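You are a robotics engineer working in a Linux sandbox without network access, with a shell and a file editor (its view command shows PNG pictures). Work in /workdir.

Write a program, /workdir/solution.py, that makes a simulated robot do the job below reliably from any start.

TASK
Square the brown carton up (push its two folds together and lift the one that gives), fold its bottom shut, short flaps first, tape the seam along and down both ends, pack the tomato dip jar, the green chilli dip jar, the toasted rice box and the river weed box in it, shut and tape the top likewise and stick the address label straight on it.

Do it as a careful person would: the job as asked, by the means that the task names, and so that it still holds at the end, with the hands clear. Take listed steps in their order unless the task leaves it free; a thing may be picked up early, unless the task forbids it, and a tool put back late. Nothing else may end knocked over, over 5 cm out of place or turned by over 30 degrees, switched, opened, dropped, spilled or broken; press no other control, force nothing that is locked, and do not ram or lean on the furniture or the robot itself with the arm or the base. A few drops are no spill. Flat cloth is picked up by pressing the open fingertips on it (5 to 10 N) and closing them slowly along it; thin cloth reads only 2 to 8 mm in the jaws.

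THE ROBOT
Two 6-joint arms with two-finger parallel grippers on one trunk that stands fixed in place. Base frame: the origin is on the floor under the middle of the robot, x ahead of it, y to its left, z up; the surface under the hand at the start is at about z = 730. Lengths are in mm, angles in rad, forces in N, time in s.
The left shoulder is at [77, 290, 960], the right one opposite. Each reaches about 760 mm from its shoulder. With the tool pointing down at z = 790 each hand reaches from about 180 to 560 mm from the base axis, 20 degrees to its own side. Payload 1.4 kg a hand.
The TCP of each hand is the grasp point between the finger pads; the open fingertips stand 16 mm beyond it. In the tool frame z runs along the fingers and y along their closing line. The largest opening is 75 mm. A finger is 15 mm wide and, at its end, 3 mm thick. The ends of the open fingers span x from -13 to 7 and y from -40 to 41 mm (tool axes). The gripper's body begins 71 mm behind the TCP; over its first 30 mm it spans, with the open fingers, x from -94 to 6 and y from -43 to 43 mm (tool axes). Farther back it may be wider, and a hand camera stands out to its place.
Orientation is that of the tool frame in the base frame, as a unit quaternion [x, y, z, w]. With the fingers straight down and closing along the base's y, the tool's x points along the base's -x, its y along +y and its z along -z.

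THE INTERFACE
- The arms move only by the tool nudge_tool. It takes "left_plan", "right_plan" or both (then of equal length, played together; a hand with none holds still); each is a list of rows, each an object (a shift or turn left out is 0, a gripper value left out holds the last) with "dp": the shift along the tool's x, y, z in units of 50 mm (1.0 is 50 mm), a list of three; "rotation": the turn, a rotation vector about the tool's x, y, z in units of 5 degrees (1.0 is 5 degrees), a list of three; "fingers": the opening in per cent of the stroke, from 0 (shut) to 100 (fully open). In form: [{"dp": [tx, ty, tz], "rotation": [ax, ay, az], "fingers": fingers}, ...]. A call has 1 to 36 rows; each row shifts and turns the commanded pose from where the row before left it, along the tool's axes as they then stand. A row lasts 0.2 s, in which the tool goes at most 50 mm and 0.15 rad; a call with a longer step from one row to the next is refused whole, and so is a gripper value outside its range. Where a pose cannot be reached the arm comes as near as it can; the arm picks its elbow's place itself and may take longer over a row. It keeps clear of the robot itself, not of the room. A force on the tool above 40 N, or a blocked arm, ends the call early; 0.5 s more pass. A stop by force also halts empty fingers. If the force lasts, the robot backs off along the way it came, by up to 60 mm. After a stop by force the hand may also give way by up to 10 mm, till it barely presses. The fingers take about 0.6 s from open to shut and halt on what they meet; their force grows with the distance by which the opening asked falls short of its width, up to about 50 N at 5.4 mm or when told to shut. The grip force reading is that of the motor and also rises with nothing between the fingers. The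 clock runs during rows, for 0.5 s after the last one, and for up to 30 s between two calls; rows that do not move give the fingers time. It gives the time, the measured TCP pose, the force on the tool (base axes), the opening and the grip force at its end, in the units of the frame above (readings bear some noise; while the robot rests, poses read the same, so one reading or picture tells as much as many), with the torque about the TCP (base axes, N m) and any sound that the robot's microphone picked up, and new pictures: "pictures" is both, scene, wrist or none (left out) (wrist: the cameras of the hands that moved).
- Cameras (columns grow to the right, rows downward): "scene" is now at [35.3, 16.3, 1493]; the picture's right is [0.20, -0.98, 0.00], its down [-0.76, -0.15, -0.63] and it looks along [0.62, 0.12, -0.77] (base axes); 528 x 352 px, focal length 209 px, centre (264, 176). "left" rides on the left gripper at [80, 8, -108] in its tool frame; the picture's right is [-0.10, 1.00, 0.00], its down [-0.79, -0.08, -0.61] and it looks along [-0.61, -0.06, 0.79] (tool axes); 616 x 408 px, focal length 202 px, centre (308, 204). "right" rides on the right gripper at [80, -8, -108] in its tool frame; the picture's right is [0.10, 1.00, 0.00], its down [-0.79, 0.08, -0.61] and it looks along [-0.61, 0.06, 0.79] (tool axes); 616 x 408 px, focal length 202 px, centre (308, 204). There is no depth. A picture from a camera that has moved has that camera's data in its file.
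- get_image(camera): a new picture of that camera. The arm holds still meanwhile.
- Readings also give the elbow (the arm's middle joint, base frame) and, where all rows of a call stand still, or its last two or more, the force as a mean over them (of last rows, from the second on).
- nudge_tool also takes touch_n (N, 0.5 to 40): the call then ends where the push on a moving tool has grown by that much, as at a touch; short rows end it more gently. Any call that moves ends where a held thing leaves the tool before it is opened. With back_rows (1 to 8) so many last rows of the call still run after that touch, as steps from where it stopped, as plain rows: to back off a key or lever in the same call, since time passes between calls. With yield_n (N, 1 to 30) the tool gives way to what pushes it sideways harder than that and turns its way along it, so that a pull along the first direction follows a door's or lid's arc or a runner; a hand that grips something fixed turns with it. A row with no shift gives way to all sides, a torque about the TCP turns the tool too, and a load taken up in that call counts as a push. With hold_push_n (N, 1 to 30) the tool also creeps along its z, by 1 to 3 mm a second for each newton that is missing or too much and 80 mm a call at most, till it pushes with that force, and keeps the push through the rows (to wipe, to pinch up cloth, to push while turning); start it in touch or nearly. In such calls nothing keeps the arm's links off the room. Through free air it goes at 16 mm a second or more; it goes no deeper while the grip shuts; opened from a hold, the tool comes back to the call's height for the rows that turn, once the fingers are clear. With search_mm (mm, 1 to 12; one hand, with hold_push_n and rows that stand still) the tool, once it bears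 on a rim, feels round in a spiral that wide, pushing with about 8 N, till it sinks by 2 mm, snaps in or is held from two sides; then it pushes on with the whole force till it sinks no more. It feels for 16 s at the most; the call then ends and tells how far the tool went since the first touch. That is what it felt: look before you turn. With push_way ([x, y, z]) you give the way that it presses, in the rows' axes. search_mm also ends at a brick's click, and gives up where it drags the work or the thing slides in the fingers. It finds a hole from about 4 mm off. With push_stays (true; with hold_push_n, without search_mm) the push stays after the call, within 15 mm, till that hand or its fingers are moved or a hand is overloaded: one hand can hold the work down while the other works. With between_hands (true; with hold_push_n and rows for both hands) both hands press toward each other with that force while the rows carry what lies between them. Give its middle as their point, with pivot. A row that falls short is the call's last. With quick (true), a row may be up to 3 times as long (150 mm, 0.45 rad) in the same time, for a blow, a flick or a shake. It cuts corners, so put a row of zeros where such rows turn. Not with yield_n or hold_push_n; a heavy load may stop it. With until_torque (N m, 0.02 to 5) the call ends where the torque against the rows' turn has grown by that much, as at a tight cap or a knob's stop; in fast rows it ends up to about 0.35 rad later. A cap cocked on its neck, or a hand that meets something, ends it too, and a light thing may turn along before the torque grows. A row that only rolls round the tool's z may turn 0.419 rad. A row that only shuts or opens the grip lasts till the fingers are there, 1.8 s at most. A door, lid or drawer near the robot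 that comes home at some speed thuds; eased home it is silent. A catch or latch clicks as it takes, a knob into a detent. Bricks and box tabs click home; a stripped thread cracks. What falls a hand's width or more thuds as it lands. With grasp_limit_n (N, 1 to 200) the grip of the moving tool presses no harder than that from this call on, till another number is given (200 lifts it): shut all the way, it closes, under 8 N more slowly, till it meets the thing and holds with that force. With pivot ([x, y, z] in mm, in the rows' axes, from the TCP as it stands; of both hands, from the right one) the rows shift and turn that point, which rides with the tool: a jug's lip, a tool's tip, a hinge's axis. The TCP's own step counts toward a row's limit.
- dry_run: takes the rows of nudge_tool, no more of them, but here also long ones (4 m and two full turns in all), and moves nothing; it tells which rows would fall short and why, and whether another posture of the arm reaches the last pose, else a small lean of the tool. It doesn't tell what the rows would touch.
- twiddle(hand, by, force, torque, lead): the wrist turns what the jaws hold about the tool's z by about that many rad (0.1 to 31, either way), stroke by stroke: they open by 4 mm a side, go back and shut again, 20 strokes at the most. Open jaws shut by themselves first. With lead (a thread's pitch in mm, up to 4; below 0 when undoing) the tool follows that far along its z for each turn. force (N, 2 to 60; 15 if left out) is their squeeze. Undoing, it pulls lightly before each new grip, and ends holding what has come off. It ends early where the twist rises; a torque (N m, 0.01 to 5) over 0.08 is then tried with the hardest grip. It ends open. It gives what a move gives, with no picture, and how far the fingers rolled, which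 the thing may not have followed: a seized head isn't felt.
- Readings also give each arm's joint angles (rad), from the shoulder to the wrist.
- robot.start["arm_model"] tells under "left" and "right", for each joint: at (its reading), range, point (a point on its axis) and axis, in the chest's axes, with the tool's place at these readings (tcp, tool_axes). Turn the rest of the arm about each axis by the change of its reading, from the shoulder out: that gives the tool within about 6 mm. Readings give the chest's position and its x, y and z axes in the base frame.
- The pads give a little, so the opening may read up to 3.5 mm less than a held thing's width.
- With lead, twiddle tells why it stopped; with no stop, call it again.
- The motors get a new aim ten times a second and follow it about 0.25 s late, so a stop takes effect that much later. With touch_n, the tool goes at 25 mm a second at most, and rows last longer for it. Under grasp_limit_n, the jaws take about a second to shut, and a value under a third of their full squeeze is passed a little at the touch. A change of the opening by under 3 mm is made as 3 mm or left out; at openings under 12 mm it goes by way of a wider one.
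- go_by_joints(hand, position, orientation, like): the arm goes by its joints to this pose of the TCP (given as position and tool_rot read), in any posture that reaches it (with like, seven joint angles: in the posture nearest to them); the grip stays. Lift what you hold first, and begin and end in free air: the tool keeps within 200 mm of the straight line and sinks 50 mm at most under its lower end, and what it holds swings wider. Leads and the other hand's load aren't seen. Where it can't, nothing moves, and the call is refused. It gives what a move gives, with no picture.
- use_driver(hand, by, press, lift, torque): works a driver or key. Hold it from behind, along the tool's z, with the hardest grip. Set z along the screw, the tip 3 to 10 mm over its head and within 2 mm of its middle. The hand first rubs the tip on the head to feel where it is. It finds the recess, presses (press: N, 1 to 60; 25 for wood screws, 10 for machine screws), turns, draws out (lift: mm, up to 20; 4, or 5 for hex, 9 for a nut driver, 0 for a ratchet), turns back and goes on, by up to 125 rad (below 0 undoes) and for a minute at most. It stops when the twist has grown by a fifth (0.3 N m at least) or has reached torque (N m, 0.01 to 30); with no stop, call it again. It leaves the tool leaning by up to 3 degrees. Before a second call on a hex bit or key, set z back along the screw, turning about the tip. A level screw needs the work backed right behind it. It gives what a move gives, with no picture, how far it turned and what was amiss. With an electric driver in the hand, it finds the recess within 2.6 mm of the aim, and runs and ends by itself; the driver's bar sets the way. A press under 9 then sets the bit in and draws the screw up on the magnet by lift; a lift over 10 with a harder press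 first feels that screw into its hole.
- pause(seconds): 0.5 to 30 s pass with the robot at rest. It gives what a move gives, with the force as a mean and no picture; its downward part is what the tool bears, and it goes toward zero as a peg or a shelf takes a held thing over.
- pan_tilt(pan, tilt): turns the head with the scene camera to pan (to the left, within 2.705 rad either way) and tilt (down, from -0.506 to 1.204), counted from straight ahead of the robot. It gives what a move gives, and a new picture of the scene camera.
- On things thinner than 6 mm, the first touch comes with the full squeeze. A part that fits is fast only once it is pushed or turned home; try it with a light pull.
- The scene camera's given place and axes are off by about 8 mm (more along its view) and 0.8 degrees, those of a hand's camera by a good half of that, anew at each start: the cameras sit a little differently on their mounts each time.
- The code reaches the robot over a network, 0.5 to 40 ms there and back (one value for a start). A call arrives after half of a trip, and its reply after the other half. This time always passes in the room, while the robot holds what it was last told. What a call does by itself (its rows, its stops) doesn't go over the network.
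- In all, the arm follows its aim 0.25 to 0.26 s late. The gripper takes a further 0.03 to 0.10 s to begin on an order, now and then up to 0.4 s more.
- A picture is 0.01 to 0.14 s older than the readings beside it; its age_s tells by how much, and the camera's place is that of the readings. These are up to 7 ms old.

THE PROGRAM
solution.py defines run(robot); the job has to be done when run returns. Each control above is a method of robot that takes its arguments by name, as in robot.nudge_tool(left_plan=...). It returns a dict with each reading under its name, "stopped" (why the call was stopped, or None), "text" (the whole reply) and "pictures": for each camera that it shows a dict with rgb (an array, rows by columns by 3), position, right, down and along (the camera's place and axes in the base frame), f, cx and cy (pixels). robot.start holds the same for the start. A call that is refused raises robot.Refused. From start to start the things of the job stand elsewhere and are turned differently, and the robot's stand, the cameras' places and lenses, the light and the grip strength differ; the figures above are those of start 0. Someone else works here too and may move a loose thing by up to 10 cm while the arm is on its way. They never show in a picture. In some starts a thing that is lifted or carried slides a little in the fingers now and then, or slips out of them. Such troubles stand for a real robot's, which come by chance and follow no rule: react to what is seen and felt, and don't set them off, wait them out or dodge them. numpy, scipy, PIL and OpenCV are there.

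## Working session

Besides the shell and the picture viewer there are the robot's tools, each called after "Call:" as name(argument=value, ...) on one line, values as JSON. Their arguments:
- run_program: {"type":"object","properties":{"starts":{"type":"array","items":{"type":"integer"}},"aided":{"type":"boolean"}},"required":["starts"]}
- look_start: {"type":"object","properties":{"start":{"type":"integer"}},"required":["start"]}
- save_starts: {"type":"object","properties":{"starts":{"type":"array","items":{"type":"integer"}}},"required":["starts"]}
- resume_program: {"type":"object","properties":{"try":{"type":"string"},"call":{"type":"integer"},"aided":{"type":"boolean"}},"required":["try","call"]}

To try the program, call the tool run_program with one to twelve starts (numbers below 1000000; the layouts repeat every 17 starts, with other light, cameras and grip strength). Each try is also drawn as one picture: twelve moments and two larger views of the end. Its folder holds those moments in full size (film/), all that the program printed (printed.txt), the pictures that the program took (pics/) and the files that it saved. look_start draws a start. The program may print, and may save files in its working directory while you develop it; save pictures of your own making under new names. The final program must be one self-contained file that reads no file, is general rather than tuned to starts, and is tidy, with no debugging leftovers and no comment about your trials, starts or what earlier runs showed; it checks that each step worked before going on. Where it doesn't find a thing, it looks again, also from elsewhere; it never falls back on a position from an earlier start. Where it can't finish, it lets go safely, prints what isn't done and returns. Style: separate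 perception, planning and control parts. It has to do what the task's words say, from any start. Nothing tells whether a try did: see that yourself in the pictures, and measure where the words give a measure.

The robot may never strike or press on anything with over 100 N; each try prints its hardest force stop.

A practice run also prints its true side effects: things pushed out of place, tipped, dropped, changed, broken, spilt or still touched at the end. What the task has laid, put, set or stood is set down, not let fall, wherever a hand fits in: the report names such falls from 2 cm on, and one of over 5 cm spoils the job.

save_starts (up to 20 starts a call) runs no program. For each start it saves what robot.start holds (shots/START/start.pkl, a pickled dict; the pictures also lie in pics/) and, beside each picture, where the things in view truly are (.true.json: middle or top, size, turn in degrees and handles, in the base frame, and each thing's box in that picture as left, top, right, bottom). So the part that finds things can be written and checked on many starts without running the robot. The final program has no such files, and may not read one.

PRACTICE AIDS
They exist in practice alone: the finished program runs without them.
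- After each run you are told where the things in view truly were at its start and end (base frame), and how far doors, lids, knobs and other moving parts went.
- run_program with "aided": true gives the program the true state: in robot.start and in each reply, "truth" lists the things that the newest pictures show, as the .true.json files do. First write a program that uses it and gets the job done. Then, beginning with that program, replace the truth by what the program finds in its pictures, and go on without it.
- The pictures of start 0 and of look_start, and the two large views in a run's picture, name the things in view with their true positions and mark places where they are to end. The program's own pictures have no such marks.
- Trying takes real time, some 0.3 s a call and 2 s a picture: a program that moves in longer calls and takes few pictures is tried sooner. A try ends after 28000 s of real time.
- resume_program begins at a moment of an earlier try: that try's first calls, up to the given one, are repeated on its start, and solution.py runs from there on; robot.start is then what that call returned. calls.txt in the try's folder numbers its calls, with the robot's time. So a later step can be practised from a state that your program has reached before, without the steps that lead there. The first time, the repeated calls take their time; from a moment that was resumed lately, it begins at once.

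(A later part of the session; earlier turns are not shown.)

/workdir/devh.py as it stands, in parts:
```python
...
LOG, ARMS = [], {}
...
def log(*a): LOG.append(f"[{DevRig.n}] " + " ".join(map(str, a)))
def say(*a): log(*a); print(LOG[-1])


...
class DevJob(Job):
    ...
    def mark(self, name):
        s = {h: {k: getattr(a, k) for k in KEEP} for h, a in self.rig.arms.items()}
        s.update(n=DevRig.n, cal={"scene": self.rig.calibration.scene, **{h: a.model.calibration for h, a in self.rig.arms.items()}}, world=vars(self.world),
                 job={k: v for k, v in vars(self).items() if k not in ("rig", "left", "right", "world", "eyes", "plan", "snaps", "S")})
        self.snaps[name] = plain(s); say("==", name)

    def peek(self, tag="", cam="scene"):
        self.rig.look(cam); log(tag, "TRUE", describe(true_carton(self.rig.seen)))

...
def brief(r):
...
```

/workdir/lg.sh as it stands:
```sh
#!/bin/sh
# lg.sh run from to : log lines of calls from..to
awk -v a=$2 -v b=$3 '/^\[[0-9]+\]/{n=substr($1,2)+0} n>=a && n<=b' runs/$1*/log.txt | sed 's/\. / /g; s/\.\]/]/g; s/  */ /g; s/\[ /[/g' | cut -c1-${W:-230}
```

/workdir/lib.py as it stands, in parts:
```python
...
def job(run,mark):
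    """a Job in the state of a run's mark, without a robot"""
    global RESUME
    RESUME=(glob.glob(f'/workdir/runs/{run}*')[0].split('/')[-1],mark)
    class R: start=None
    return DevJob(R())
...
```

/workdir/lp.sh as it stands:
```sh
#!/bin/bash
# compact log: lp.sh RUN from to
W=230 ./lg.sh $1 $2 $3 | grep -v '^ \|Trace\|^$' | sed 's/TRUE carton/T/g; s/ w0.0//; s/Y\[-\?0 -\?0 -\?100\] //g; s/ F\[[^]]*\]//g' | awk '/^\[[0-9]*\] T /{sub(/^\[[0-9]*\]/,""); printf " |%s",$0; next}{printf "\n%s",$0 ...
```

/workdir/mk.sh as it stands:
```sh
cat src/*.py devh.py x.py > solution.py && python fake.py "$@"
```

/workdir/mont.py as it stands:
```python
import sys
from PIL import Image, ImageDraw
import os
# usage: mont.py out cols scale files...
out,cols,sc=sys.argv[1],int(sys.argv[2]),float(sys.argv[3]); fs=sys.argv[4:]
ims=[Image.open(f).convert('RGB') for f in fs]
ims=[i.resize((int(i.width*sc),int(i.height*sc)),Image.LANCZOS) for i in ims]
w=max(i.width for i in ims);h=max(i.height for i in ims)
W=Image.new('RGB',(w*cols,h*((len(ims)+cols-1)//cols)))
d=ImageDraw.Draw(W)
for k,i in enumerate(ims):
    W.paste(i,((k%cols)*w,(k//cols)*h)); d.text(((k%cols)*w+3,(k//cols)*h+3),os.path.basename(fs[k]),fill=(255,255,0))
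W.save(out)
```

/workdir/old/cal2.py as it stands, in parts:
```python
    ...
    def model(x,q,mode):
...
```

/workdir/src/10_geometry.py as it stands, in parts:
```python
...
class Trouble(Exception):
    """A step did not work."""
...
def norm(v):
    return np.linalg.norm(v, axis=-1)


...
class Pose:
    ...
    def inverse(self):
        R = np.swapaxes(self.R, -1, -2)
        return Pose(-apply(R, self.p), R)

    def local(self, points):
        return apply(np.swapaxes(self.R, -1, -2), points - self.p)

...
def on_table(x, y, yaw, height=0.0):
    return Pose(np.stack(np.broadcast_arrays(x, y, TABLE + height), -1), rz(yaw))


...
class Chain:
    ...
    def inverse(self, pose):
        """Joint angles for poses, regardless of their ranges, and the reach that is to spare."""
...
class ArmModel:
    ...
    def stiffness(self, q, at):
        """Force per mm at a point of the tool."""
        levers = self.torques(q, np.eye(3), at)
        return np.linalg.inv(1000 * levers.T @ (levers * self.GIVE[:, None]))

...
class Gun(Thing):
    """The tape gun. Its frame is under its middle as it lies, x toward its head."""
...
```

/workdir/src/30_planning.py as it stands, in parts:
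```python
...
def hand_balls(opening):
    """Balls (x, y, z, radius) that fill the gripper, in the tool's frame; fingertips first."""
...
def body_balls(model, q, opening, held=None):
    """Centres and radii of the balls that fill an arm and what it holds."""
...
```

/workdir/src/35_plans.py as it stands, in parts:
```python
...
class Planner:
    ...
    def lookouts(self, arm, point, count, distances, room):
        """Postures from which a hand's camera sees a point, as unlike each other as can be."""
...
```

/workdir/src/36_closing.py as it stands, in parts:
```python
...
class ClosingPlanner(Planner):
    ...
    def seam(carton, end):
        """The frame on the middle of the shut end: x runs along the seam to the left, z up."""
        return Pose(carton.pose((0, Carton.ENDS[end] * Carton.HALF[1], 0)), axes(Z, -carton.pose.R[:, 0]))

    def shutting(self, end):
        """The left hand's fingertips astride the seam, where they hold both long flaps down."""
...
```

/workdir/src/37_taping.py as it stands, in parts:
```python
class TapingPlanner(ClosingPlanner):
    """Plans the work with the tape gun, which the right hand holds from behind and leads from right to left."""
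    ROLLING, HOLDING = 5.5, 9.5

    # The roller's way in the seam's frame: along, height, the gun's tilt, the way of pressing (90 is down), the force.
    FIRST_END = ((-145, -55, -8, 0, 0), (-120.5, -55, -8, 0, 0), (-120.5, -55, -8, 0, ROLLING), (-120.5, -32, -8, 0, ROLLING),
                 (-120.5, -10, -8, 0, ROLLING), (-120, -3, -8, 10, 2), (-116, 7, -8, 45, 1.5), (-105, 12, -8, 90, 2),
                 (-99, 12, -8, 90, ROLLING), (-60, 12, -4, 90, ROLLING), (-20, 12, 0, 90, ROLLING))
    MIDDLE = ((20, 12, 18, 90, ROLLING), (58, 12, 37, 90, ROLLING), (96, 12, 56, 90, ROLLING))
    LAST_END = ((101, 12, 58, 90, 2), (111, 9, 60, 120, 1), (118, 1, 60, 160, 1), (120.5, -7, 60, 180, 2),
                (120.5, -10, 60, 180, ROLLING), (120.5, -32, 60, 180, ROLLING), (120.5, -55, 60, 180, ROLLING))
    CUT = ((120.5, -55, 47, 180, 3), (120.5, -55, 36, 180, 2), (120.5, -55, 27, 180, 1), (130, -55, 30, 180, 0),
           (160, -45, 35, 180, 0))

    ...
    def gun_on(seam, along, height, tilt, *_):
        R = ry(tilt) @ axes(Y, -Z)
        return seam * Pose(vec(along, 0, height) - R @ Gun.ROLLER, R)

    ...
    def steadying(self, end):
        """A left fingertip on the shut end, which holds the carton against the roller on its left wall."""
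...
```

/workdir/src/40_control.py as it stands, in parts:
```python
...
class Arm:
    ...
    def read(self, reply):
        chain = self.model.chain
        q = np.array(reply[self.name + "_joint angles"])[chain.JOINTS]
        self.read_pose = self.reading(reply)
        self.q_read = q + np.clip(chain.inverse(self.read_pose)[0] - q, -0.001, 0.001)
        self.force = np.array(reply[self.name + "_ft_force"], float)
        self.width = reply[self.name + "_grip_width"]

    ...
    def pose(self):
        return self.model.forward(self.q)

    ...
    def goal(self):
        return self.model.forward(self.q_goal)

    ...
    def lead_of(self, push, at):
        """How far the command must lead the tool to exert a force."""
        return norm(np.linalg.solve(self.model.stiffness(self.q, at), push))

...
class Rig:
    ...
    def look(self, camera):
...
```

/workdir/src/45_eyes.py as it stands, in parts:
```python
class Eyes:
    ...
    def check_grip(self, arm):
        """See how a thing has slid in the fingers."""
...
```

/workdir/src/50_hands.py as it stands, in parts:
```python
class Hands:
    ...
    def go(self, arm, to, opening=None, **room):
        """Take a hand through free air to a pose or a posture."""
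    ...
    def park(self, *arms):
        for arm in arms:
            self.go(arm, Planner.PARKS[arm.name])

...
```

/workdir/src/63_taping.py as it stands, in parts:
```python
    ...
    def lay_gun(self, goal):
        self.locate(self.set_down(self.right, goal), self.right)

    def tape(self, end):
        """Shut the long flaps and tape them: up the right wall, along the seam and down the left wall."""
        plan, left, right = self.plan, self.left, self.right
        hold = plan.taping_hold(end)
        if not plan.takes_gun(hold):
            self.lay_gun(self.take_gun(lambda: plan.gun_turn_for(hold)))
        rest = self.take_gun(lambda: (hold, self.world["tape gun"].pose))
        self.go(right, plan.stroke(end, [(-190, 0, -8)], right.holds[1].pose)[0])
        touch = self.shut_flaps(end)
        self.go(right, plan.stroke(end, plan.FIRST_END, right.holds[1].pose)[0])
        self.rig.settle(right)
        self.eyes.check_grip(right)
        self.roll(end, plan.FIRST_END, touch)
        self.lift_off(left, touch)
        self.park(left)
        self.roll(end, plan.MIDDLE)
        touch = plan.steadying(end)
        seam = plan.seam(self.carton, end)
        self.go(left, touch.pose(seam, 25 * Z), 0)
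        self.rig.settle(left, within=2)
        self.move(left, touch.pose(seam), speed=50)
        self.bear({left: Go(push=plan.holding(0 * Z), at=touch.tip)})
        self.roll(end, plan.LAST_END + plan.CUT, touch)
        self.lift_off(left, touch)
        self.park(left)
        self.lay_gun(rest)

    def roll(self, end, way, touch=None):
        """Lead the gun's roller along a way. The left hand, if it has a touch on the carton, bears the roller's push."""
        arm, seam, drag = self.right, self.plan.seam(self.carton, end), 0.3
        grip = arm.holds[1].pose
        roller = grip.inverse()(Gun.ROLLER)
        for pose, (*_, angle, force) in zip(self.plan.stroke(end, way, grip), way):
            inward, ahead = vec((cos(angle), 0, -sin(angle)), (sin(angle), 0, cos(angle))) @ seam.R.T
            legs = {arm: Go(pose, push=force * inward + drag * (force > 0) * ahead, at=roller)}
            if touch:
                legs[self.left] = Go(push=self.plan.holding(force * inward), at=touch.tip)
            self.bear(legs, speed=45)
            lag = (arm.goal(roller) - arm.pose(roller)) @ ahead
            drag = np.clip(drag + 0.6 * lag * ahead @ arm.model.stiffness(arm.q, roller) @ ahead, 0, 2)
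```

```bash
cd /workdir && ./lp.sh 093 322 520 | sed 's/ Y\[[^]]*\]//; s/ [RL]b=[0-9]*//g' | awk '/roller/{sub(/^\[[0-9]*\] roller/," r"); printf "%s",$0; next}{printf "\n%s",$0}' | cut -c1-230 | head -130
```

```text
[322] plan taping_hold 0.0s Hold(right <[-62 -16 27] x[94 -0 34] z[34 -0 -94]> 55)
[322] plan gun_turn 0.2s Hold(right <[-48 -16 27] x[-87 0 -50] z[50 0 -87]> 55) <[563 -461 730] x[77 64 0] z[0 0 100]>
[323] R [486 -455 808] lag[-2 1 -4] w54.8
[325] find ['right'] tape g [558 -438 730] yaw -1 | moved [-2 2 0] | TRUE [([566.0, -437.0, 759.0], -1.0, 0)]
[326] R [483 -452 804] lag[-1 0 -1] w54.8
[327] R [505 -454 762] lag[2 1 -1] w54.8
[328] R [507 -453 761] lag[0 -0 -0] w54.8
[329] R [517 -453 743] lag[1 -0 0] w54.8
[330] R [518 -453 743] lag[-0 0 -0] w21.8
[331] R [517 -452 767] lag[1 -2 6] w21.8
[332] R [545 -497 775] lag[-2 -2 -2] w21.8
[334] R [544 -499 775] lag[-1 1 -2] w21.8
[335] R [543 -499 773] lag[0 0 1] w21.8
[336] R [544 -499 743] lag[-1 0 -2] w21.8
[337] R [543 -498 743] lag[0 -0 1] w21.8
[338] R [541 -497 741] lag[2 -1 2] w54.8
[339] R [515 -520 798] lag[2 -1 6] w54.8
[340] find ['right'] tape g [562 -460 730] yaw 40 | moved [-1 1 0] | TRUE [([570.0, -456.0, 759.0], 40.0, 0)]
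[341] R [511 -526 813] lag[-0 2 -5] w54.8
[342] find ['right'] tape g [564 -458 730] yaw 40 | moved [2 2 0] | TRUE [([570.0, -456.0, 759.0], 40.0, 0)]
[343] R [512 -523 812] lag[-0 0 -4] w54.8
[344] R [513 -524 809] lag[-0 1 -1] w54.8
[345] R [512 -523 806] lag[1 0 2] w54.8
[346] R [512 -521 806] lag[0 -1 2] w54.8
[347] R [526 -510 760] lag[-1 -2 1] w54.8
[348] R [526 -510 759] lag[-1 -1 2] w54.8
[349] R [531 -506 743] lag[0 -1 -1] w54.8
[350] R [530 -507 743] lag[1 -0 -1] w21.8
[351] R [529 -505 766] lag[1 -2 7] w21.8
[352] R [668 -345 1083] lag[2 -0 13] w21.8
[353] plan shutting 0.0s Touch([55 0 0] z[44 -56 -71] x[-44 56 -71])
[354] L [467 -117 984] lag[4 -0 0] w75.0
[357] find ['left'] carton [501 -154 852] yaw -52 sh 90 Fb=46 Ft=3 Bb=47 | moved [-1 3 -3] | T [506 -155 854] yaw -52 sh 90 Fb=47 Bb=46
[358] L [469 -115 979] lag[1 1 3] w75.0
[359] L [470 -114 979] lag[0 -0 2] w75.0
[360] L [470 -115 982] lag[-0 0 -1] w75.0
[361] L [470 -114 969] lag[1 -0 -1] p[0 0 -0] w75.0
[362] L [471 -114 956] lag[-0 -1 -1] p[0 -0 -0] w75.0
[363] L [471 -115 945] lag[-1 0 -3] p[0 -0 -0] w75.0
[364] L [474 -118 940] lag[-4 4 -9] p[0 -0 -1] w75.0
[365] L [473 -120 938] lag[-3 6 -12] p[0 -0 -2] w62.0
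[366] L [476 -119 938] lag[-6 4 -15] p[0 -0 -3] w58.0
[367] L [473 -118 932] lag[-3 3 -8] p[0 -0 -4] w58.2
[368] L [474 -117 927] lag[-4 3 -9] p[0 -0 -5] w48.2
[369] L [473 -117 924] lag[-3 3 -11] p[0 -0 -6] w40.4
[370] L [473 -119 917] lag[-3 4 -8] p[1 -1 -7] w35.6
[371] L [474 -117 911] lag[-3 3 -8] p[1 -1 -8] w29.6
[372] L [472 -117 911] lag[-2 3 -7] p[0 -0 -8] w23.6
[373] L [473 -116 912] lag[-3 2 -6] p[0 -0 -9] w23.6
[374] L [473 -116 911] lag[-3 2 -5] p[0 0 -10] w23.6
[375] R [641 -308 1040] lag[1 1 -2] w21.8
[376] R [644 -306 1040] lag[-2 -1 -2] w21.8
[377] R [641 -305 1032] lag[1 -1 6] w21.8
[378] R [641 -306 1033] lag[1 -0 5] w21.8
[380] slip [-2.8 -0.4 0.8 -0.1 -1.2 -0.3] [{'name': 'red tape gun', 'centre': [640.0, -322.0, 978.0], 'size': [307.0, 125.0, 58.0], 'yaw': 123.0, 'tilt': 91, 'foot_top_z': [817.0, 1139.0], 'handles': [[636.0, -319.0, 1073.0]]}]
[380] == ready
[381] L [473 -116 912] lag[-3 2 -5] p[0 0 -10] w23.6 R [641 -307 1033] lag[1 0 3] w21.8
[382] L [473 -116 912] lag[-3 2 -5] p[0 0 -10] w23.6 R [627 -287 1035] lag[-1 0 1] w21.8
[383] L [473 -117 911] lag[-3 2 -5] p[0 -0 -10] w23.6 R [627 -287 1035] lag[-1 -0 2] p[-0 0 0] w21.8 r [-121.7 -0.8 -56.9] | T [507 -156 854] yaw -52 sh 90 Fb=90 Bb=90
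[385] L [472 -118 912] lag[-2 3 -5] p[0 -1 -10] w23.6 R [628 -287 1036] lag[-2 -0 0] p[-1 1 0] w21.8 r [-122.1 -3.1 -55.4] | T [507 -156 854] yaw -52 sh 90 Fb=90 Bb=90
[387] L [473 -117 911] lag[-3 2 -5] p[1 -1 -10] w23.6 R [628 -287 1036] lag[-2 -0 -0] p[-1 1 0] w21.8 r [-122.8 -2.7 -55.5] | T [507 -156 854] yaw -52 sh 90 Fb=90 Bb=90
[389] L [473 -117 911] lag[-3 2 -5] p[1 -1 -10] w23.6 R [628 -287 1037] lag[-2 0 -1] p[-1 2 0] w21.8 r [-124.1 -2 -54.8] | T [507 -156 854] yaw -52 sh 90 Fb=90 Bb=90
[391] L [472 -117 911] lag[-2 3 -4] p[1 -2 -10] w23.6 R [628 -287 1038] lag[-2 0 -1] p[-2 2 0] w21.8 r [-124 -2.3 -54.2] | T [507 -156 854] yaw -52 sh 90 Fb=90 Bb=90
[393] L [472 -117 911] lag[-2 2 -4] p[1 -2 -10] w23.6 R [628 -288 1038] lag[-2 1 -2] p[-2 3 1] w21.8 r [-124.8 -2.5 -53.8] | T [507 -156 854] yaw -52 sh 90 Fb=90 Bb=90
[395] L [472 -116 911] lag[-2 2 -4] p[2 -2 -10] w23.6 R [628 -287 1039] lag[-2 0 -3] p[-2 3 1] w21.8 r [-124.7 -2.2 -53.4] | T [507 -156 854] yaw -52 sh 90 Fb=90 Bb=90
[397] L [472 -116 910] lag[-1 2 -3] p[2 -2 -10] w23.6 R [628 -288 1039] lag[-2 1 -3] p[-3 3 1] w21.8 r [-126.4 -2.6 -53.4] | T [507 -156 854] yaw -52 sh 90 Fb=90 Bb=90
[399] L [471 -117 910] lag[-1 2 -3] p[2 -3 -10] w23.6 R [628 -288 1039] lag[-2 1 -3] p[-3 4 1] w21.8 r [-126.8 -3 -53.5] | T [507 -156 854] yaw -52 sh 90 Fb=90 Bb=90
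[401] L [470 -117 909] lag[0 2 -3] p[2 -3 -10] w23.6 R [628 -288 1040] lag[-2 1 -4] p[-3 4 1] w21.8 r [-127.2 -2.1 -52.6] | T [507 -156 854] yaw -52 sh 90 Fb=90 Bb=90
[403] >> heard: rip
[403] L [471 -117 910] lag[-1 2 -4] p[2 -3 -10] w23.6 R [627 -290 1059] lag[-1 3 -0] p[-3 4 1] w21.8 r [-128.3 0.2 -33.3] | T [507 -156 854] yaw -52 sh 90 Fb=90 Bb=90
[405] >> heard: rip
[405] L [471 -117 910] lag[-0 2 -4] p[2 -3 -10] w23.6 R [626 -289 1086] lag[0 2 -5] p[-3 4 1] w21.8 r [-127.9 -0.4 -6.7] | T [507 -156 854] yaw -52 sh 90 Fb=90 Bb=90
[407] L [471 -117 911] lag[-1 2 -4] p[2 -2 -10] w23.6 R [626 -289 1086] lag[1 2 -3] p[-3 3 0] w21.8 r [-126.1 0.5 -6.5] | T [507 -156 854] yaw -52 sh 90 Fb=90 Bb=90
[409] L [472 -117 911] lag[-1 3 -4] p[1 -2 -10] w23.6 R [625 -288 1089] lag[1 1 -3] p[-2 2 0] w21.8 r [-123.4 1.5 -3.7] | T [507 -156 854] yaw -52 sh 90 Fb=90 Bb=90
[411] L [473 -116 911] lag[-3 2 -5] p[1 -1 -10] w23.6 R [625 -287 1093] lag[1 0 -5] p[-1 2 -0] w21.8 r [-121.5 0.3 0.9] | T [507 -156 854] yaw -52 sh 90 Fb=90 Bb=90
[413] L [474 -117 912] lag[-3 2 -5] p[0 -1 -10] w23.6 R [623 -285 1098] lag[1 1 0] p[-1 1 -1] w21.8 r [-117.4 1.5 6.6] | T [507 -156 854] yaw -52 sh 90 Fb=90 Bb=90
[415] L [474 -117 913] lag[-4 2 -6] p[0 -0 -10] w23.6 R [622 -283 1094] lag[-6 8 9] p[-0 0 -2] w21.8 r [-119.4 2.6 1.7] | T [507 -156 854] yaw -52 sh 90 Fb=90 Bb=90
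[417] L [473 -117 912] lag[-3 3 -5] p[0 -0 -10] w23.6 R [621 -285 1081] lag[-7 13 22] p[-0 0 -4] w21.8 r [-121.1 8 -10.8] | T [507 -156 854] yaw -52 sh 90 Fb=90 Bb=90
[419] L [473 -117 912] lag[-3 3 -5] p[0 -0 -10] w23.6 R [620 -286 1073] lag[-7 16 30] p[-0 0 -6] w21.8 r [-122.2 14.2 -18.5] | T [507 -156 854] yaw -52 sh 90 Fb=90 Bb=90
[421] L [473 -117 911] lag[-2 2 -5] p[0 -0 -10] w23.6 R [599 -266 1080] lag[-18 37 27] p[-1 1 -6] w21.8 r [-125.3 18.2 -18.1] | T [507 -156 854] yaw -52 sh 90 Fb=90 Bb=90
[423] L [471 -115 912] lag[-1 1 -5] p[0 -0 -10] w23.6 R [588 -256 1085] lag[-24 48 23] p[-1 1 -6] w21.8 r [-123.9 20.8 -14.6] | T [504 -155 855] yaw -53 sh 90 Fb=90 Bb=90
[425] L [468 -112 911] lag[2 -2 -5] p[0 -0 -10] w23.6 R [573 -242 1086] lag[-26 55 24] p[-1 2 -6] w22.0 r [-115.7 27.5 -13.2] | T [498 -154 854] yaw -57 sh 90 Fb=90 Bb=90
[427] L [465 -108 910] lag[4 -6 -2] p[0 -0 -7] w23.6 r [-111.3 28.1 -14.7] | T [495 -151 854] yaw -58 sh 90 Fb=90 Bb=90
[429] L [463 -106 907] lag[7 -8 2] p[0 -0 -5] w23.6 r [-107.9 28.7 -15.6] | T [493 -149 854] yaw -59 sh 90 Fb=90 Bb=90
[431] >> heard: rip
[431] L [464 -105 910] lag[4 -8 -0] p[0 -0 -2] w23.6 r [-91.2 26.4 -17.3] | T [486 -134 854] yaw -59 sh 89 Fb=87 Bb=86
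[433] L [474 -113 927] lag[-6 0 -15] w23.6 r [-14.6 27.2 -22.3] | T [439 -73 854] yaw -61 sh 89 Fb=52 Bb=68
[435] L [471 -111 945] lag[-3 -2 -3] w23.6 r [2.1 28.8 -21.2] | T [428 -61 854] yaw -62 sh 89 Fb=52 Bb=53
[437] L [236 432 988] lag[-1 0 -3] w23.6 r [8.6 29.9 -22.5] | T [442 -31 854] yaw -54 sh 89 Fb=52 Bb=51
[440] R [497 -147 1059] lag[18 0 51] p[-1 1 -6] w21.8 r [30.4 45 -35.7] | T [436 -25 854] yaw -56 sh 89 Fb=52 Bb=51
[442] R [468 -113 1059] lag[16 6 52] p[-0 0 -6] w21.8 r [37.5 48.4 -35.8] | T [431 -19 854] yaw -58 sh 89 Fb=52 Bb=51
[444] >> heard: snap
[444] R [409 -37 1051] lag[13 9 40] p[-0 0 -6] w21.8 r [63.6 38.3 -27.2] | T [396 15 856] yaw -69 sh 89 Fb=52 Bb=50
[446] R [362 37 1032] lag[3 6 20] p[-0 0 -6] w21.8 r [98.7 12.4 -12.6] | T [391 47 852] yaw -70 sh 89 Fb=57 Bb=45
[447] plan steadying 1.2s Touch([50 -50 0] z[-4 -97 -24] x[-24 25 -94])
[448] L [507 -85 936] lag[1 -0 -2] r [98.3 12.5 -12.8] | T [391 47 852] yaw -70 sh 89 Fb=57 Bb=45
[450] L [509 -87 936] lag[-1 2 -2] r [98.3 12.5 -12.8] | T [391 47 852] yaw -70 sh 89 Fb=57 Bb=45
[452] L [509 -86 934] lag[-0 1 0] r [98.3 12.5 -12.8] | T [391 47 852] yaw -70 sh 89 Fb=57 Bb=45
[454] L [509 -85 909] lag[-1 -0 0] r [98.3 12.5 -12.8] | T [391 47 852] yaw -70 sh 89 Fb=57 Bb=45
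[456] L [507 -83 896] lag[2 -2 13] p[0 0 -1] r [98.3 12.5 -12.8] | T [391 47 852] yaw -70 sh 89 Fb=57 Bb=45
[458] L [505 -81 890] lag[3 -4 19] p[0 0 -3] r [99.1 12 -13 ] | T [391 48 852] yaw -70 sh 89 Fb=56 Bb=45
[460] L [507 -81 891] lag[2 -5 18] p[0 0 -4] r [99.3 11.8 -13.2] | T [391 48 852] yaw -70 sh 89 Fb=56 Bb=45
[462] L [507 -82 890] lag[1 -4 19] p[0 0 -5] r [99.7 11.5 -13 ] | T [390 48 852] yaw -70 sh 89 Fb=56 Bb=45
[464] L [511 -80 889] lag[-2 -5 20] p[0 0 -7] r [99.7 11.5 -13 ] | T [390 48 852] yaw -70 sh 89 Fb=56 Bb=45
[466] L [512 -80 889] lag[-3 -5 20] p[0 0 -8] r [99.7 11.5 -13 ] | T [390 48 852] yaw -70 sh 89 Fb=56 Bb=45
[468] L [512 -80 889] lag[-4 -5 20] p[0 0 -10] r [99.7 11.5 -13.1] | T [390 48 852] yaw -70 sh 89 Fb=56 Bb=45
[470] L [512 -81 890] lag[-4 -5 19] p[0 -0 -10] R [356 47 1035] lag[3 4 12] p[-0 0 -2] w21.8 r [103.1 8.9 -2.6] | T [390 48 852] yaw -70 sh 89 Fb=52 Bb=43
[472] L [512 -80 889] lag[-4 -6 20] p[-0 0 -10] R [350 55 1035] lag[0 8 4] p[0 -0 -1] w21.8 r [104.8 8.7 6.1] | T [390 48 852] yaw -70 sh 89 Fb=52 Bb=43
[474] L [511 -80 889] lag[-3 -5 19] p[-0 1 -10] R [347 59 1030] lag[-1 9 0] p[0 -1 -1] w21.8 r [109.6 9.1 1.7] | T [390 48 852] yaw -70 sh 90 Fb=52 Bb=43
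[476] L [511 -81 890] lag[-2 -5 19] p[-1 1 -10] R [349 55 1024] lag[-4 15 -1] p[1 -2 -1] w21.8 r [102.9 14.3 -0.6] | T [389 48 852] yaw -70 sh 90 Fb=52 Bb=43
[478] L [508 -80 890] lag[1 -6 19] p[-2 2 -10] R [352 45 1018] lag[-7 25 3] p[2 -3 -1] w21.8 r [89.1 26.1 1.3] | T [386 48 852] yaw -71 sh 90 Fb=52 Bb=43
[480] L [505 -79 889] lag[4 -7 19] p[-2 3 -10] R [354 35 1014] lag[-10 35 6] p[3 -4 -2] w21.8 r [75.7 38.1 4.6] | T [384 49 852] yaw -71 sh 90 Fb=51 Bb=43
[482] L [505 -79 890] lag[4 -7 19] p[-2 3 -10] R [357 35 1000] lag[-12 35 -2] p[3 -4 -2] w21.8 r [74.2 35.7 -9.6] | T [384 49 852] yaw -71 sh 90 Fb=65 Bb=43
[484] L [504 -79 889] lag[4 -7 19] p[-2 3 -10] R [357 34 981] lag[-12 35 -6] p[3 -4 -2] w21.8 r [74.6 35.4 -29.9] | T [384 49 852] yaw -71 sh 90 Fb=80 Bb=43
[486] L [504 -79 889] lag[5 -7 20] p[-2 2 -10] R [364 26 991] lag[-9 31 -1] p[3 -3 -2] w21.8 r [75.6 32.4 -36.3] | T [384 48 852] yaw -71 sh 90 Fb=81 Bb=43
[488] L [503 -79 889] lag[5 -6 20] p[-1 2 -10] R [373 16 1004] lag[-8 28 2] p[2 -2 -2] w21.8 r [78.9 27.6 -42.5] | T [384 48 852] yaw -71 sh 90 Fb=79 Bb=43
[490] L [504 -79 889] lag[5 -7 19] p[-1 1 -10] R [390 -2 1021] lag[-5 21 5] p[1 -2 -2] w21.8 r [87.4 20.1 -51.7] | T [384 49 852] yaw -71 sh 90 Fb=74 Bb=43
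[492] L [503 -79 889] lag[5 -6 20] p[-0 1 -10] R [406 -21 1027] lag[-3 17 10] p[1 -1 -2] w21.8 r [95.3 16.7 -60.6] | T [384 50 852] yaw -71 sh 90 Fb=64 Bb=42 Bt=-3
[494] L [503 -79 888] lag[6 -6 21] p[-0 0 -10] R [402 -17 1032] lag[-5 21 4] p[0 -0 -1] w21.8 r [96.5 17 -54.6] | T [383 53 852] yaw -71 sh 89 Fb=60 Bb=42
[496] L [502 -79 888] lag[6 -6 21] p[0 0 -10] R [397 -10 1037] lag[-6 22 -3] w21.8
[497] L [498 -68 852] lag[10 -17 57] p[0 0 -10] R [366 31 1046] lag[-3 16 -9] w21.8
[498] L [499 -67 848] lag[7 -14 47] p[0 0 -7]
[499] L [499 -66 847] lag[5 -10 33] p[0 0 -5]
[500] L [499 -65 845] lag[2 -7 20] p[0 0 -2]
[501] L [499 -67 847] lag[-1 -1 4]
[502] L [498 -64 871] lag[1 -4 11]
[503] L [237 431 985] lag[-2 1 0]
[505] R [535 -513 882] lag[-1 2 -4] w21.8
```

View /workdir/runs/093_start5/film.png

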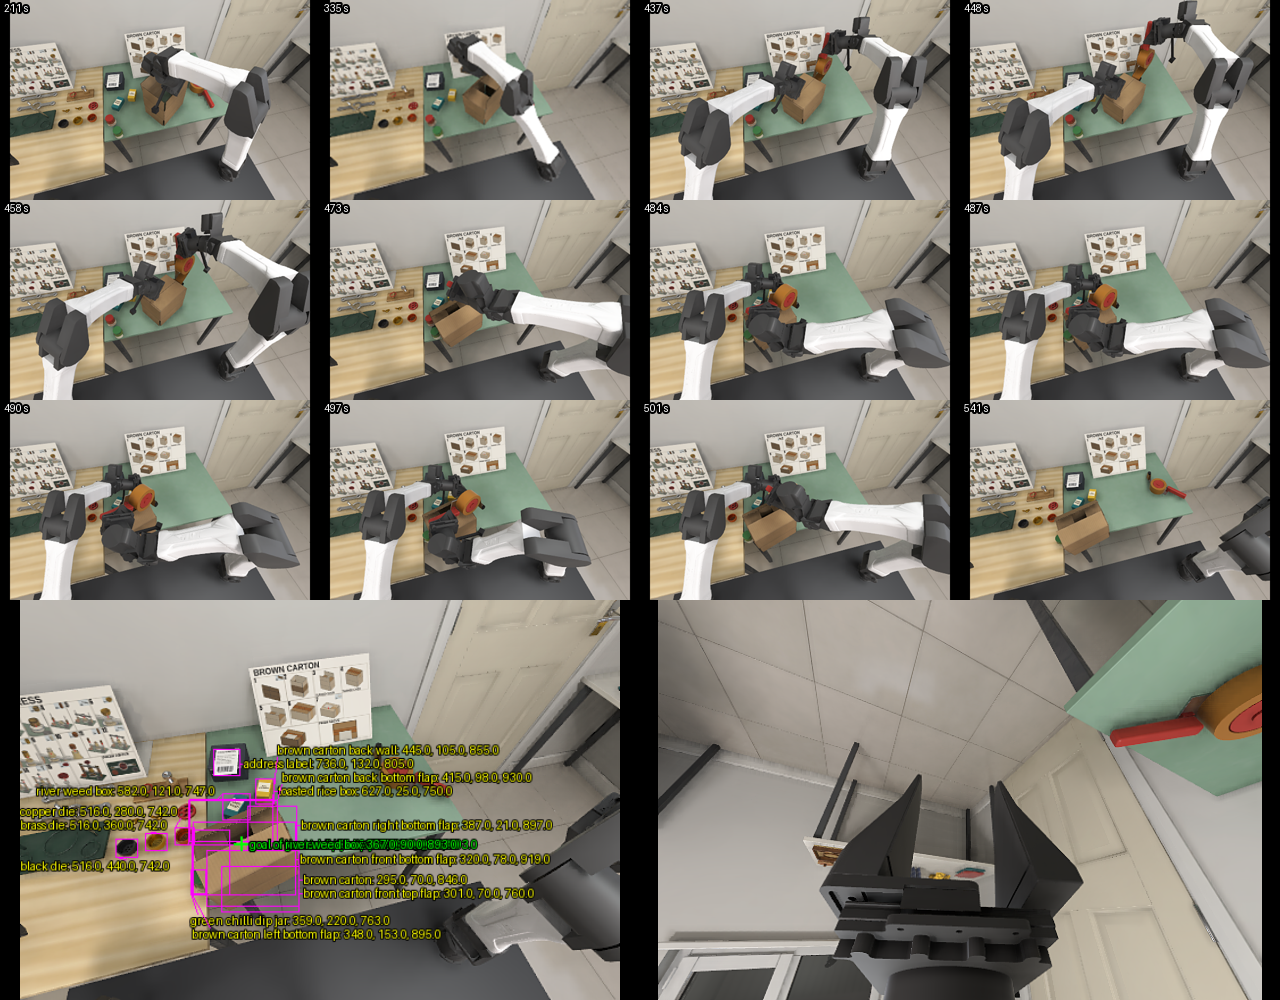

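```bash
cd /workdir && python - <<'E'
s=open('/workdir/src/37_taping.py').read()
i=s.index("    FIRST_END ="); k=s.index("    CUT =")
s=s[:i]+'''    FIRST_END = ((-145, -55, -8, 0, 0), (-120.5, -55, -8, 0, 0), (-120.5, -55, -8, 0, ROLLING), (-120.5, -34, -8, 0, ROLLING),
                 (-120.5, -13, -8, 0, ROLLING), (-120.5, -13, -8, 0, 0), (-123, 24, -8, 0, 0), (-97, 24, -8, 90, 0),
                 (-97, 12, -8, 90, 0), (-97, 12, -8, 90, ROLLING), (-60, 12, -4, 90, ROLLING), (-20, 12, 0, 90, ROLLING))
    MIDDLE = ((20, 12, 18, 90, ROLLING), (58, 12, 37, 90, ROLLING), (95, 12, 56, 90, ROLLING), (95, 12, 56, 90, 2))
    LAST_END = ((95, 14, 58, 90, 0), (126, 16, 60, 90, 0), (126, -14, 60, 180, 0), (120.5, -14, 60, 180, 0),
                (120.5, -14, 60, 180, ROLLING), (120.5, -35, 60, 180, ROLLING), (120.5, -55, 60, 180, ROLLING))
'''+s[k:]
open('/workdir/src/37_taping.py','w').write(s)
s=open('/workdir/src/63_taping.py').read()
s=s.replace('''            lag = (arm.goal(roller) - arm.pose(roller)) @ ahead
            drag = np.clip(drag + 0.6 * lag * ahead @ arm.model.stiffness(arm.q, roller) @ ahead, 0, 2)
''','''            lag = arm.goal(roller) - arm.pose(roller)
            drag = np.clip(drag + 0.6 * (lag @ ahead) / arm.lead_of(ahead, roller), 0, 2)
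            if norm(lag) > 28:
                raise Trouble("the roller left its way")
''')
s=s.replace('''        self.eyes.check_grip(right)
''','''        self.eyes.check_grip(right)
        self.stroke(end, touch)
        self.lay_gun(rest)

    def stroke(self, end, touch):
        plan, left, right = self.plan, self.left, self.right
''')
s=s.replace('''        self.park(left)
        self.lay_gun(rest)
''','''        self.park(left)
''')
open('/workdir/src/63_taping.py','w').write(s)
E
cat > x.py <<'E'
RESUME=('093_start*','ready')
def main(j):
    L,R=j.left,j.right
    mv=j.bear
    def spy(legs,**options):
        n=len(LOG); mv(legs,**options); LOG[n:]=[l for l in LOG[n:-1] if '>>' in l]+LOG[-1:]
        if R.holds:
            S=j.plan.seam(j.carton,'bottom'); g=R.holds[1].pose
            log('roller',S.local(R.pose(g.inverse()(Gun.ROLLER))))
            j.peek()
    j.bear=spy
    say((R.pose*R.holds[1].pose.inverse())((0,0,29)))
    j.stroke('bottom',j.plan.shutting('bottom')); j.mark('stroked')
    j.lay_gun(on_table(564,-458,40)); j.mark('taped')
    S=j.plan.seam(j.carton,'bottom')
    for a,u in((L,110),(R,-110)):
        j.go(a,j.plan.lookouts(a,S((u*1.5,0,-20)),1,(150,250),30)[0]); j.rig.look(a.name); j.park(a)
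    j.peek()
E
cat > lr.sh <<'E'
./lp.sh $1 $2 $3 | sed 's/ Y\[[^]]*\]//; s/ [RL]b=[0-9]*//g; s/ w2[0-9.]*//g' | awk '/roller/{sub(/^\[[0-9]*\] roller/," r"); printf "%s",$0; next}/>>/{sub(/^\[[0-9]*\] >> heard:/,""); printf "%s",$0; next}{printf "\n%s",$0}' | cut -c1-210
E
chmod +x lr.sh; ./mk.sh 5 v | tail
```

```text
Traceback (most recent call last):
  File "/workdir/fake.py", line 40, in <module>
    for S in [int(a) for a in sys.argv[1:] if a.isdigit()] or (range(17) if 'all' in sys.argv else [None]): one(S)
                                                                                                            ~~~^^^
  File "/workdir/fake.py", line 37, in one
    with contextlib.redirect_stdout(o): g['run'](F())
                                        ~~~~~~~~^^^^^
  File "solution.py", line 2787, in run
    finally: j.save()
             ~~~~~~^^
  File "solution.py", line 2753, in save
    pickle.dump(self.snaps, open("snaps.pkl", "wb")); pickle.dump(self.rig.views, open("views.pkl", "wb"))
    ~~~~~~~~~~~^^^^^^^^^^^^^^^^^^^^^^^^^^^^^^^^^^^^^
AttributeError: Can't get local object 'main.<locals>.spy'
```

```bash
cd /workdir && sed -i 's/"plan", "snaps", "S")})/"plan", "snaps", "S") and not callable(v) or isinstance(v, Pose)})/' devh.py && ./mk.sh 5 v | tail
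```

```text
5 5s [380] [ 634.3 -321.3  976. ] [480] == stroked [487] == taped calls 494
```

Call:
resume_program(try="093_start5", call=380, aided=true)

```text
start 5: the program ran to its end; ended at 487 s after 57 calls; force stops 0; side effects: ct gun is still touched; picture: runs/094_start5/film.png
truly, at the start (base frame, mm): brown carton middle [442.0, -131.0, 732.0], turned -83.0 degrees; tomato dip jar middle [474.0, 133.0, 763.0], turned -75.0 degrees; brown carton inside top [400.0, -136.0, 808.0], turned -83.0 degrees; green chilli dip jar middle [381.0, 132.0, 763.0], turned -157.0 degrees; toasted rice box middle [627.0, 25.0, 750.0], turned 73.0 degrees; river weed box middle [582.0, 121.0, 747.0], turned -123.0 degrees; address label middle [736.0, 132.0, 805.0], turned -97.0 degrees; brown carton left bottom flap middle [356.0, -112.0, 738.0], turned to 0.0 degrees (shut 90.0, open 0.0); brown carton front bottom flap middle [356.0, -142.0, 732.0], turned to 0.0 degrees (shut 90.0, open 0.0); brown carton left wall middle [438.0, -101.0, 738.0], turned to 2.0 degrees (shut 90.0, open 0.0); brown carton back bottom flap middle [376.0, -291.0, 741.0], turned to 0.0 degrees (shut 90.0, open 0.0); black die middle [516.0, 440.0, 742.0], turned -90.0 degrees; brass die middle [516.0, 360.0, 742.0], turned -90.0 degrees; brown carton back wall middle [461.0, -280.0, 741.0], turned to 178.0 degrees (shut 90.0, open 0.0); brown carton left top flap middle [520.0, -91.0, 738.0], turned to 0.0 degrees (shut 90.0, open 0.0); brown carton front top flap middle [528.0, -120.0, 732.0], turned to 0.0 degrees (shut 90.0, open 0.0)
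truly, at the end (base frame, mm): brown carton middle [447.0, -203.0, 854.0], turned -52.0 degrees; tomato dip jar middle [464.0, 170.0, 763.0], turned -75.0 degrees; brown carton inside top [507.0, -156.0, 896.0], turned -52.0 degrees; green chilli dip jar middle [381.0, 132.0, 763.0], turned -157.0 degrees; toasted rice box middle [627.0, 25.0, 750.0], turned 73.0 degrees; river weed box middle [582.0, 121.0, 747.0], turned -123.0 degrees; address label middle [736.0, 132.0, 805.0], turned -97.0 degrees; brown carton left bottom flap middle [465.0, -102.0, 898.0], turned to 90.0 degrees (shut 90.0, open 0.0); brown carton back bottom flap middle [538.0, -132.0, 902.0], turned to 90.2 degrees (shut 90.0, open 0.0); red tape gun middle [390.0, -10.0, 1036.0], turned -52.0 degrees; brown carton back wall middle [568.0, -108.0, 854.0], turned to 90.1 degrees (shut 90.0, open 0.0); brown carton left wall middle [441.0, -71.0, 854.0], turned to 89.9 degrees (shut 90.0, open 0.0); brown carton front bottom flap middle [477.0, -179.0, 902.0], turned to 90.3 degrees (shut 90.0, open 0.0); brown carton left top flap middle [441.0, -71.0, 772.0], turned to 0.0 degrees (shut 90.0, open 0.0); brown carton back top flap middle [567.0, -109.0, 768.0], turned to 1.3 degrees (shut 90.0, open 0.0); brown carton front top flap middle [447.0, -203.0, 768.0], turned to 1.2 degrees (shut 90.0, open 0.0)
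truly, parts that move: brown carton left bottom flap turns from 90 (shut) to 0 (open) degrees: 0 at the start, 0 to 90 on the way, 90 at the end; brown carton front bottom flap turns from 90 (shut) to 0 (open) degrees: 0 at the start, 0 to 90.3 on the way, 90.3 at the end; brown carton left wall turns from 90 (shut) to 0 (open) degrees: 2 at the start, 2 to 90 on the way, 89.9 at the end; brown carton back bottom flap turns from 90 (shut) to 0 (open) degrees: 0 at the start, 0 to 90.3 on the way, 90.2 at the end; brown carton back wall turns from 90 (shut) to 0 (open) degrees: 178 at the start, 90 to 178 on the way, 90.1 at the end; brown carton left top flap turns from 90 (shut) to 0 (open) degrees: 0 at the start, 0 to 0 on the way, 0 at the end; brown carton front top flap turns from 90 (shut) to 0 (open) degrees: 0 at the start, 0 to 1.2 on the way, 1.2 at the end; brown carton right bottom flap turns from 90 (shut) to 0 (open) degrees: 86.8 at the start, 86.8 to 90 on the way, 90 at the end
[380] [ 634.3 -321.3  976. ]
[437] !! Trouble('a move ended early: out of reach') stroke:2618 move:2097 move:1890 play:2710 play:1953
calls 437
```

```bash
cd /workdir && ./lr.sh 094 380 440; grep ">>" runs/094_start5/log.txt | tail -3
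```

```text
[380] [634.3 -321.3 976 ]
[380] plan shutting 0.0s Touch([55 0 0] z[44 -56 -71] x[-44 56 -71])
[381] L [473 -117 912] lag[-3 2 -5] p[0 0 -10] R [640 -306 1034] lag[1 0 3] r [-144.3 0.3 -57.6] | T [507 -156 854] yaw -52 sh 90 Fb=90 Bb=90
[383] L [473 -116 912] lag[-3 2 -5] p[0 0 -10] R [627 -287 1034] lag[-1 0 3] r [-121.3 0.8 -57.6] | T [507 -156 854] yaw -52 sh 90 Fb=90 Bb=90
[394] L [472 -115 910] lag[-2 1 -3] p[2 -3 -10] R [629 -289 1039] lag[-2 1 -2] p[-3 4 1] r [-127.8 -2.2 -54.2] | T [507 -156 854] yaw -52 sh 90 Fb=90 Bb=90 rip
[396] L [471 -116 910] lag[-1 2 -4] p[2 -3 -10] R [628 -290 1058] lag[-2 2 -0] p[-3 4 1] r [-127.9 -0.5 -35.1] | T [507 -156 854] yaw -52 sh 90 Fb=90 Bb=90 rip
[398] L [471 -116 910] lag[-1 2 -3] p[2 -3 -10] R [627 -290 1082] lag[-1 3 -4] p[-3 4 1] r [-128.4 0.1 -11.2] | T [507 -156 854] yaw -52 sh 90 Fb=90 Bb=90
[404] L [473 -117 912] lag[-3 3 -6] p[0 0 -10] R [625 -288 1082] lag[1 1 -3] r [-121.5 0.9 -10 ] | T [507 -155 854] yaw -52 sh 90 Fb=90 Bb=90
[406] L [473 -117 912] lag[-3 3 -5] p[0 0 -10] R [627 -288 1120] lag[1 -1 -5] r [-123.7 -1.1 28.1] | T [507 -155 854] yaw -52 sh 90 Fb=90 Bb=90
[408] L [473 -117 912] lag[-3 3 -5] p[0 0 -10] R [612 -269 1113] lag[-0 0 2] r [-97.5 -0.4 22.2] | T [507 -155 854] yaw -52 sh 90 Fb=90 Bb=90 rip
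[410] L [473 -117 912] lag[-3 3 -5] p[0 0 -10] R [614 -269 1107] lag[-2 -0 -4] r [-99.7 -3.7 15.4] | T [507 -155 854] yaw -52 sh 90 Fb=90 Bb=90
[413] L [473 -117 912] lag[-3 3 -5] p[0 -0 -10] R [614 -268 1106] lag[-2 -0 -3] p[-0 0 -6] r [-101.6 -4 13.9] | T [507 -156 854] yaw -52 sh 90 Fb=90 Bb=90 rip
[415] L [473 -117 912] lag[-3 3 -5] p[0 -0 -10] R [585 -233 1112] lag[-5 4 -5] p[-0 0 -6] r [-72.6 -4.8 15 ] | T [507 -155 854] yaw -52 sh 90 Fb=90 Bb=90 rip, rip
[417] L [473 -117 911] lag[-3 3 -5] p[0 -0 -10] R [550 -188 1114] lag[-2 1 -4] p[-0 0 -6] r [-24.8 -4.8 15.2] | T [507 -155 854] yaw -52 sh 90 Fb=90 Bb=90
[422] L [472 -116 909] lag[1 -1 2] r [-24.7 -5 15.4] | T [507 -155 854] yaw -52 sh 90 Fb=90 Bb=90
[424] L [474 -117 943] lag[-1 -0 -1]
[425] L [235 434 988] lag[-0 -2 -3] rip, rip
[427] R [486 -108 1114] lag[-2 2 -4] p[-0 0 -6] r [15.9 -2.9 15.6] | T [507 -155 854] yaw -52 sh 90 Fb=90 Bb=90 rip, rip
[429] R [421 -29 1095] lag[0 1 -3] p[-0 0 -6] r [58.3 -1.2 14.8] | T [507 -155 854] yaw -52 sh 90 Fb=90 Bb=90 rip
[431] R [366 39 1056] lag[1 4 -4] p[-0 0 -6] r [93.2 1.4 15.1] | T [507 -155 854] yaw -52 sh 90 Fb=90 Bb=90
[434] R [365 40 1056] lag[1 3 -4] p[-0 0 -2] r [93.6 1.1 15.3] | T [507 -155 854] yaw -52 sh 90 Fb=90 Bb=90
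[435] plan steadying 0.9s Touch([50 -50 0] z[-8 -93 -35] x[-1 36 -93])
[436] L [506 -86 933] lag[0 -0 -0][437] >> left hand out of reach, approached as far as the arm can: row 3 (row 3: the arm would meet the other arm; short by 8.0 mm and 0.0 rad)
[437] L [507 -87 920] lag[0 0 0]
<run_path>.Trouble: a move ended early: out of reach
[437] !! Trouble('a move ended early: out of reach') stroke:2618 move:2097 move:1890 play:2710 play:1953
[429]    >> heard: rip, rip
[431]    >> heard: rip
[437]    >> left hand out of reach, approached as far as the arm can: row 3 (row 3: the arm would meet the other arm; short by 8.0 mm and 0.0 rad)
```

```bash
cd /workdir && cat > t.py <<'E'
from lib import *
j=job('093','ready'); L,R=j.left,j.right; P=j.plan
S=P.seam(j.carton,'bottom'); g=R.holds[1].pose
t=P.steadying('bottom'); print(brief(t))
q=L.model.inverse(t.pose(S,12*Z))[0]; a=body_balls(L.model,q,0)
for st in (P.MIDDLE[-1],P.LAST_END[3],P.LAST_END[-1],P.CUT[2],P.CUT[4]):
    G=P.gun_on(S,*st)*g; b=body_balls(R.model,R.model.inverse(G)[0],22,R.held); n=len(hand_balls(0))
    D=norm(a[0][:,None]-b[0])-a[1][:,None]-b[1]
    own=np.r_[:n,-9:0]; i,k=np.unravel_index(D[:,own].argmin(),D[:,own].shape); i2,k2=np.unravel_index(D.argmin(),D.shape)
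    print(st,G.p,'arm',D[:,own].min().round(),i-len(a[1]),k,'gun',D.min().round(),i2-len(a[1]),a[0][i2],b[0][k2])
print(a[0][-9:])
E
python t.py; python mont.py pics/a.png 2 1.2 $(ls runs/094_start5/film/*.png | tail -2)
```

```text
Touch([ 50. -50.   0.] z[ -8. -93. -35.] x[ -1.  36. -93.])
(95, 12, 56, 90, 2) [ 351.5   37.2 1055.3] arm 38.0 -4 22 gun 20.0 -5 [ 343.   156.2 1110.9] [ 314.    94.9 1099.9]
(120.5, -14, 60, 180, 0) [ 329.8   64.6 1018.6] arm 32.0 -4 26 gun 32.0 -5 [ 343.   156.2 1110.9] [ 290.5  124.7 1058.4]
(120.5, -55, 60, 180, 5.5) [329.8  64.6 977.6] arm 56.0 -4 26 gun 42.0 -22 [486.2  -2.  986.5] [423.7 -29.6 972.8]
(120.5, -55, 27, 180, 1) [ 389.6  -11.2 1042.3] arm 61.0 -28 3 gun 24.0 -45 [507.1 -70.4 952.8] [467.4 -85.  953.5]
(160, -45, 35, 180, 0) [ 348.7   40.7 1041.9] arm 40.0 -5 22 gun 27.0 -5 [ 343.   156.2 1110.9] [ 323.9   82.4 1108.2]
[[ 565.8   46.8 1072.8]
 [ 475.8   91.  1079.2]
 [ 431.5  112.7 1089.8]
 [ 387.2  134.4 1100.3]
 [ 343.   156.2 1110.9]
 [ 298.7  177.9 1121.4]
 [ 254.4  199.7 1132. ]
 [ 200.3  226.2 1080.6]
 [ 146.3  252.7 1029.1]]
```

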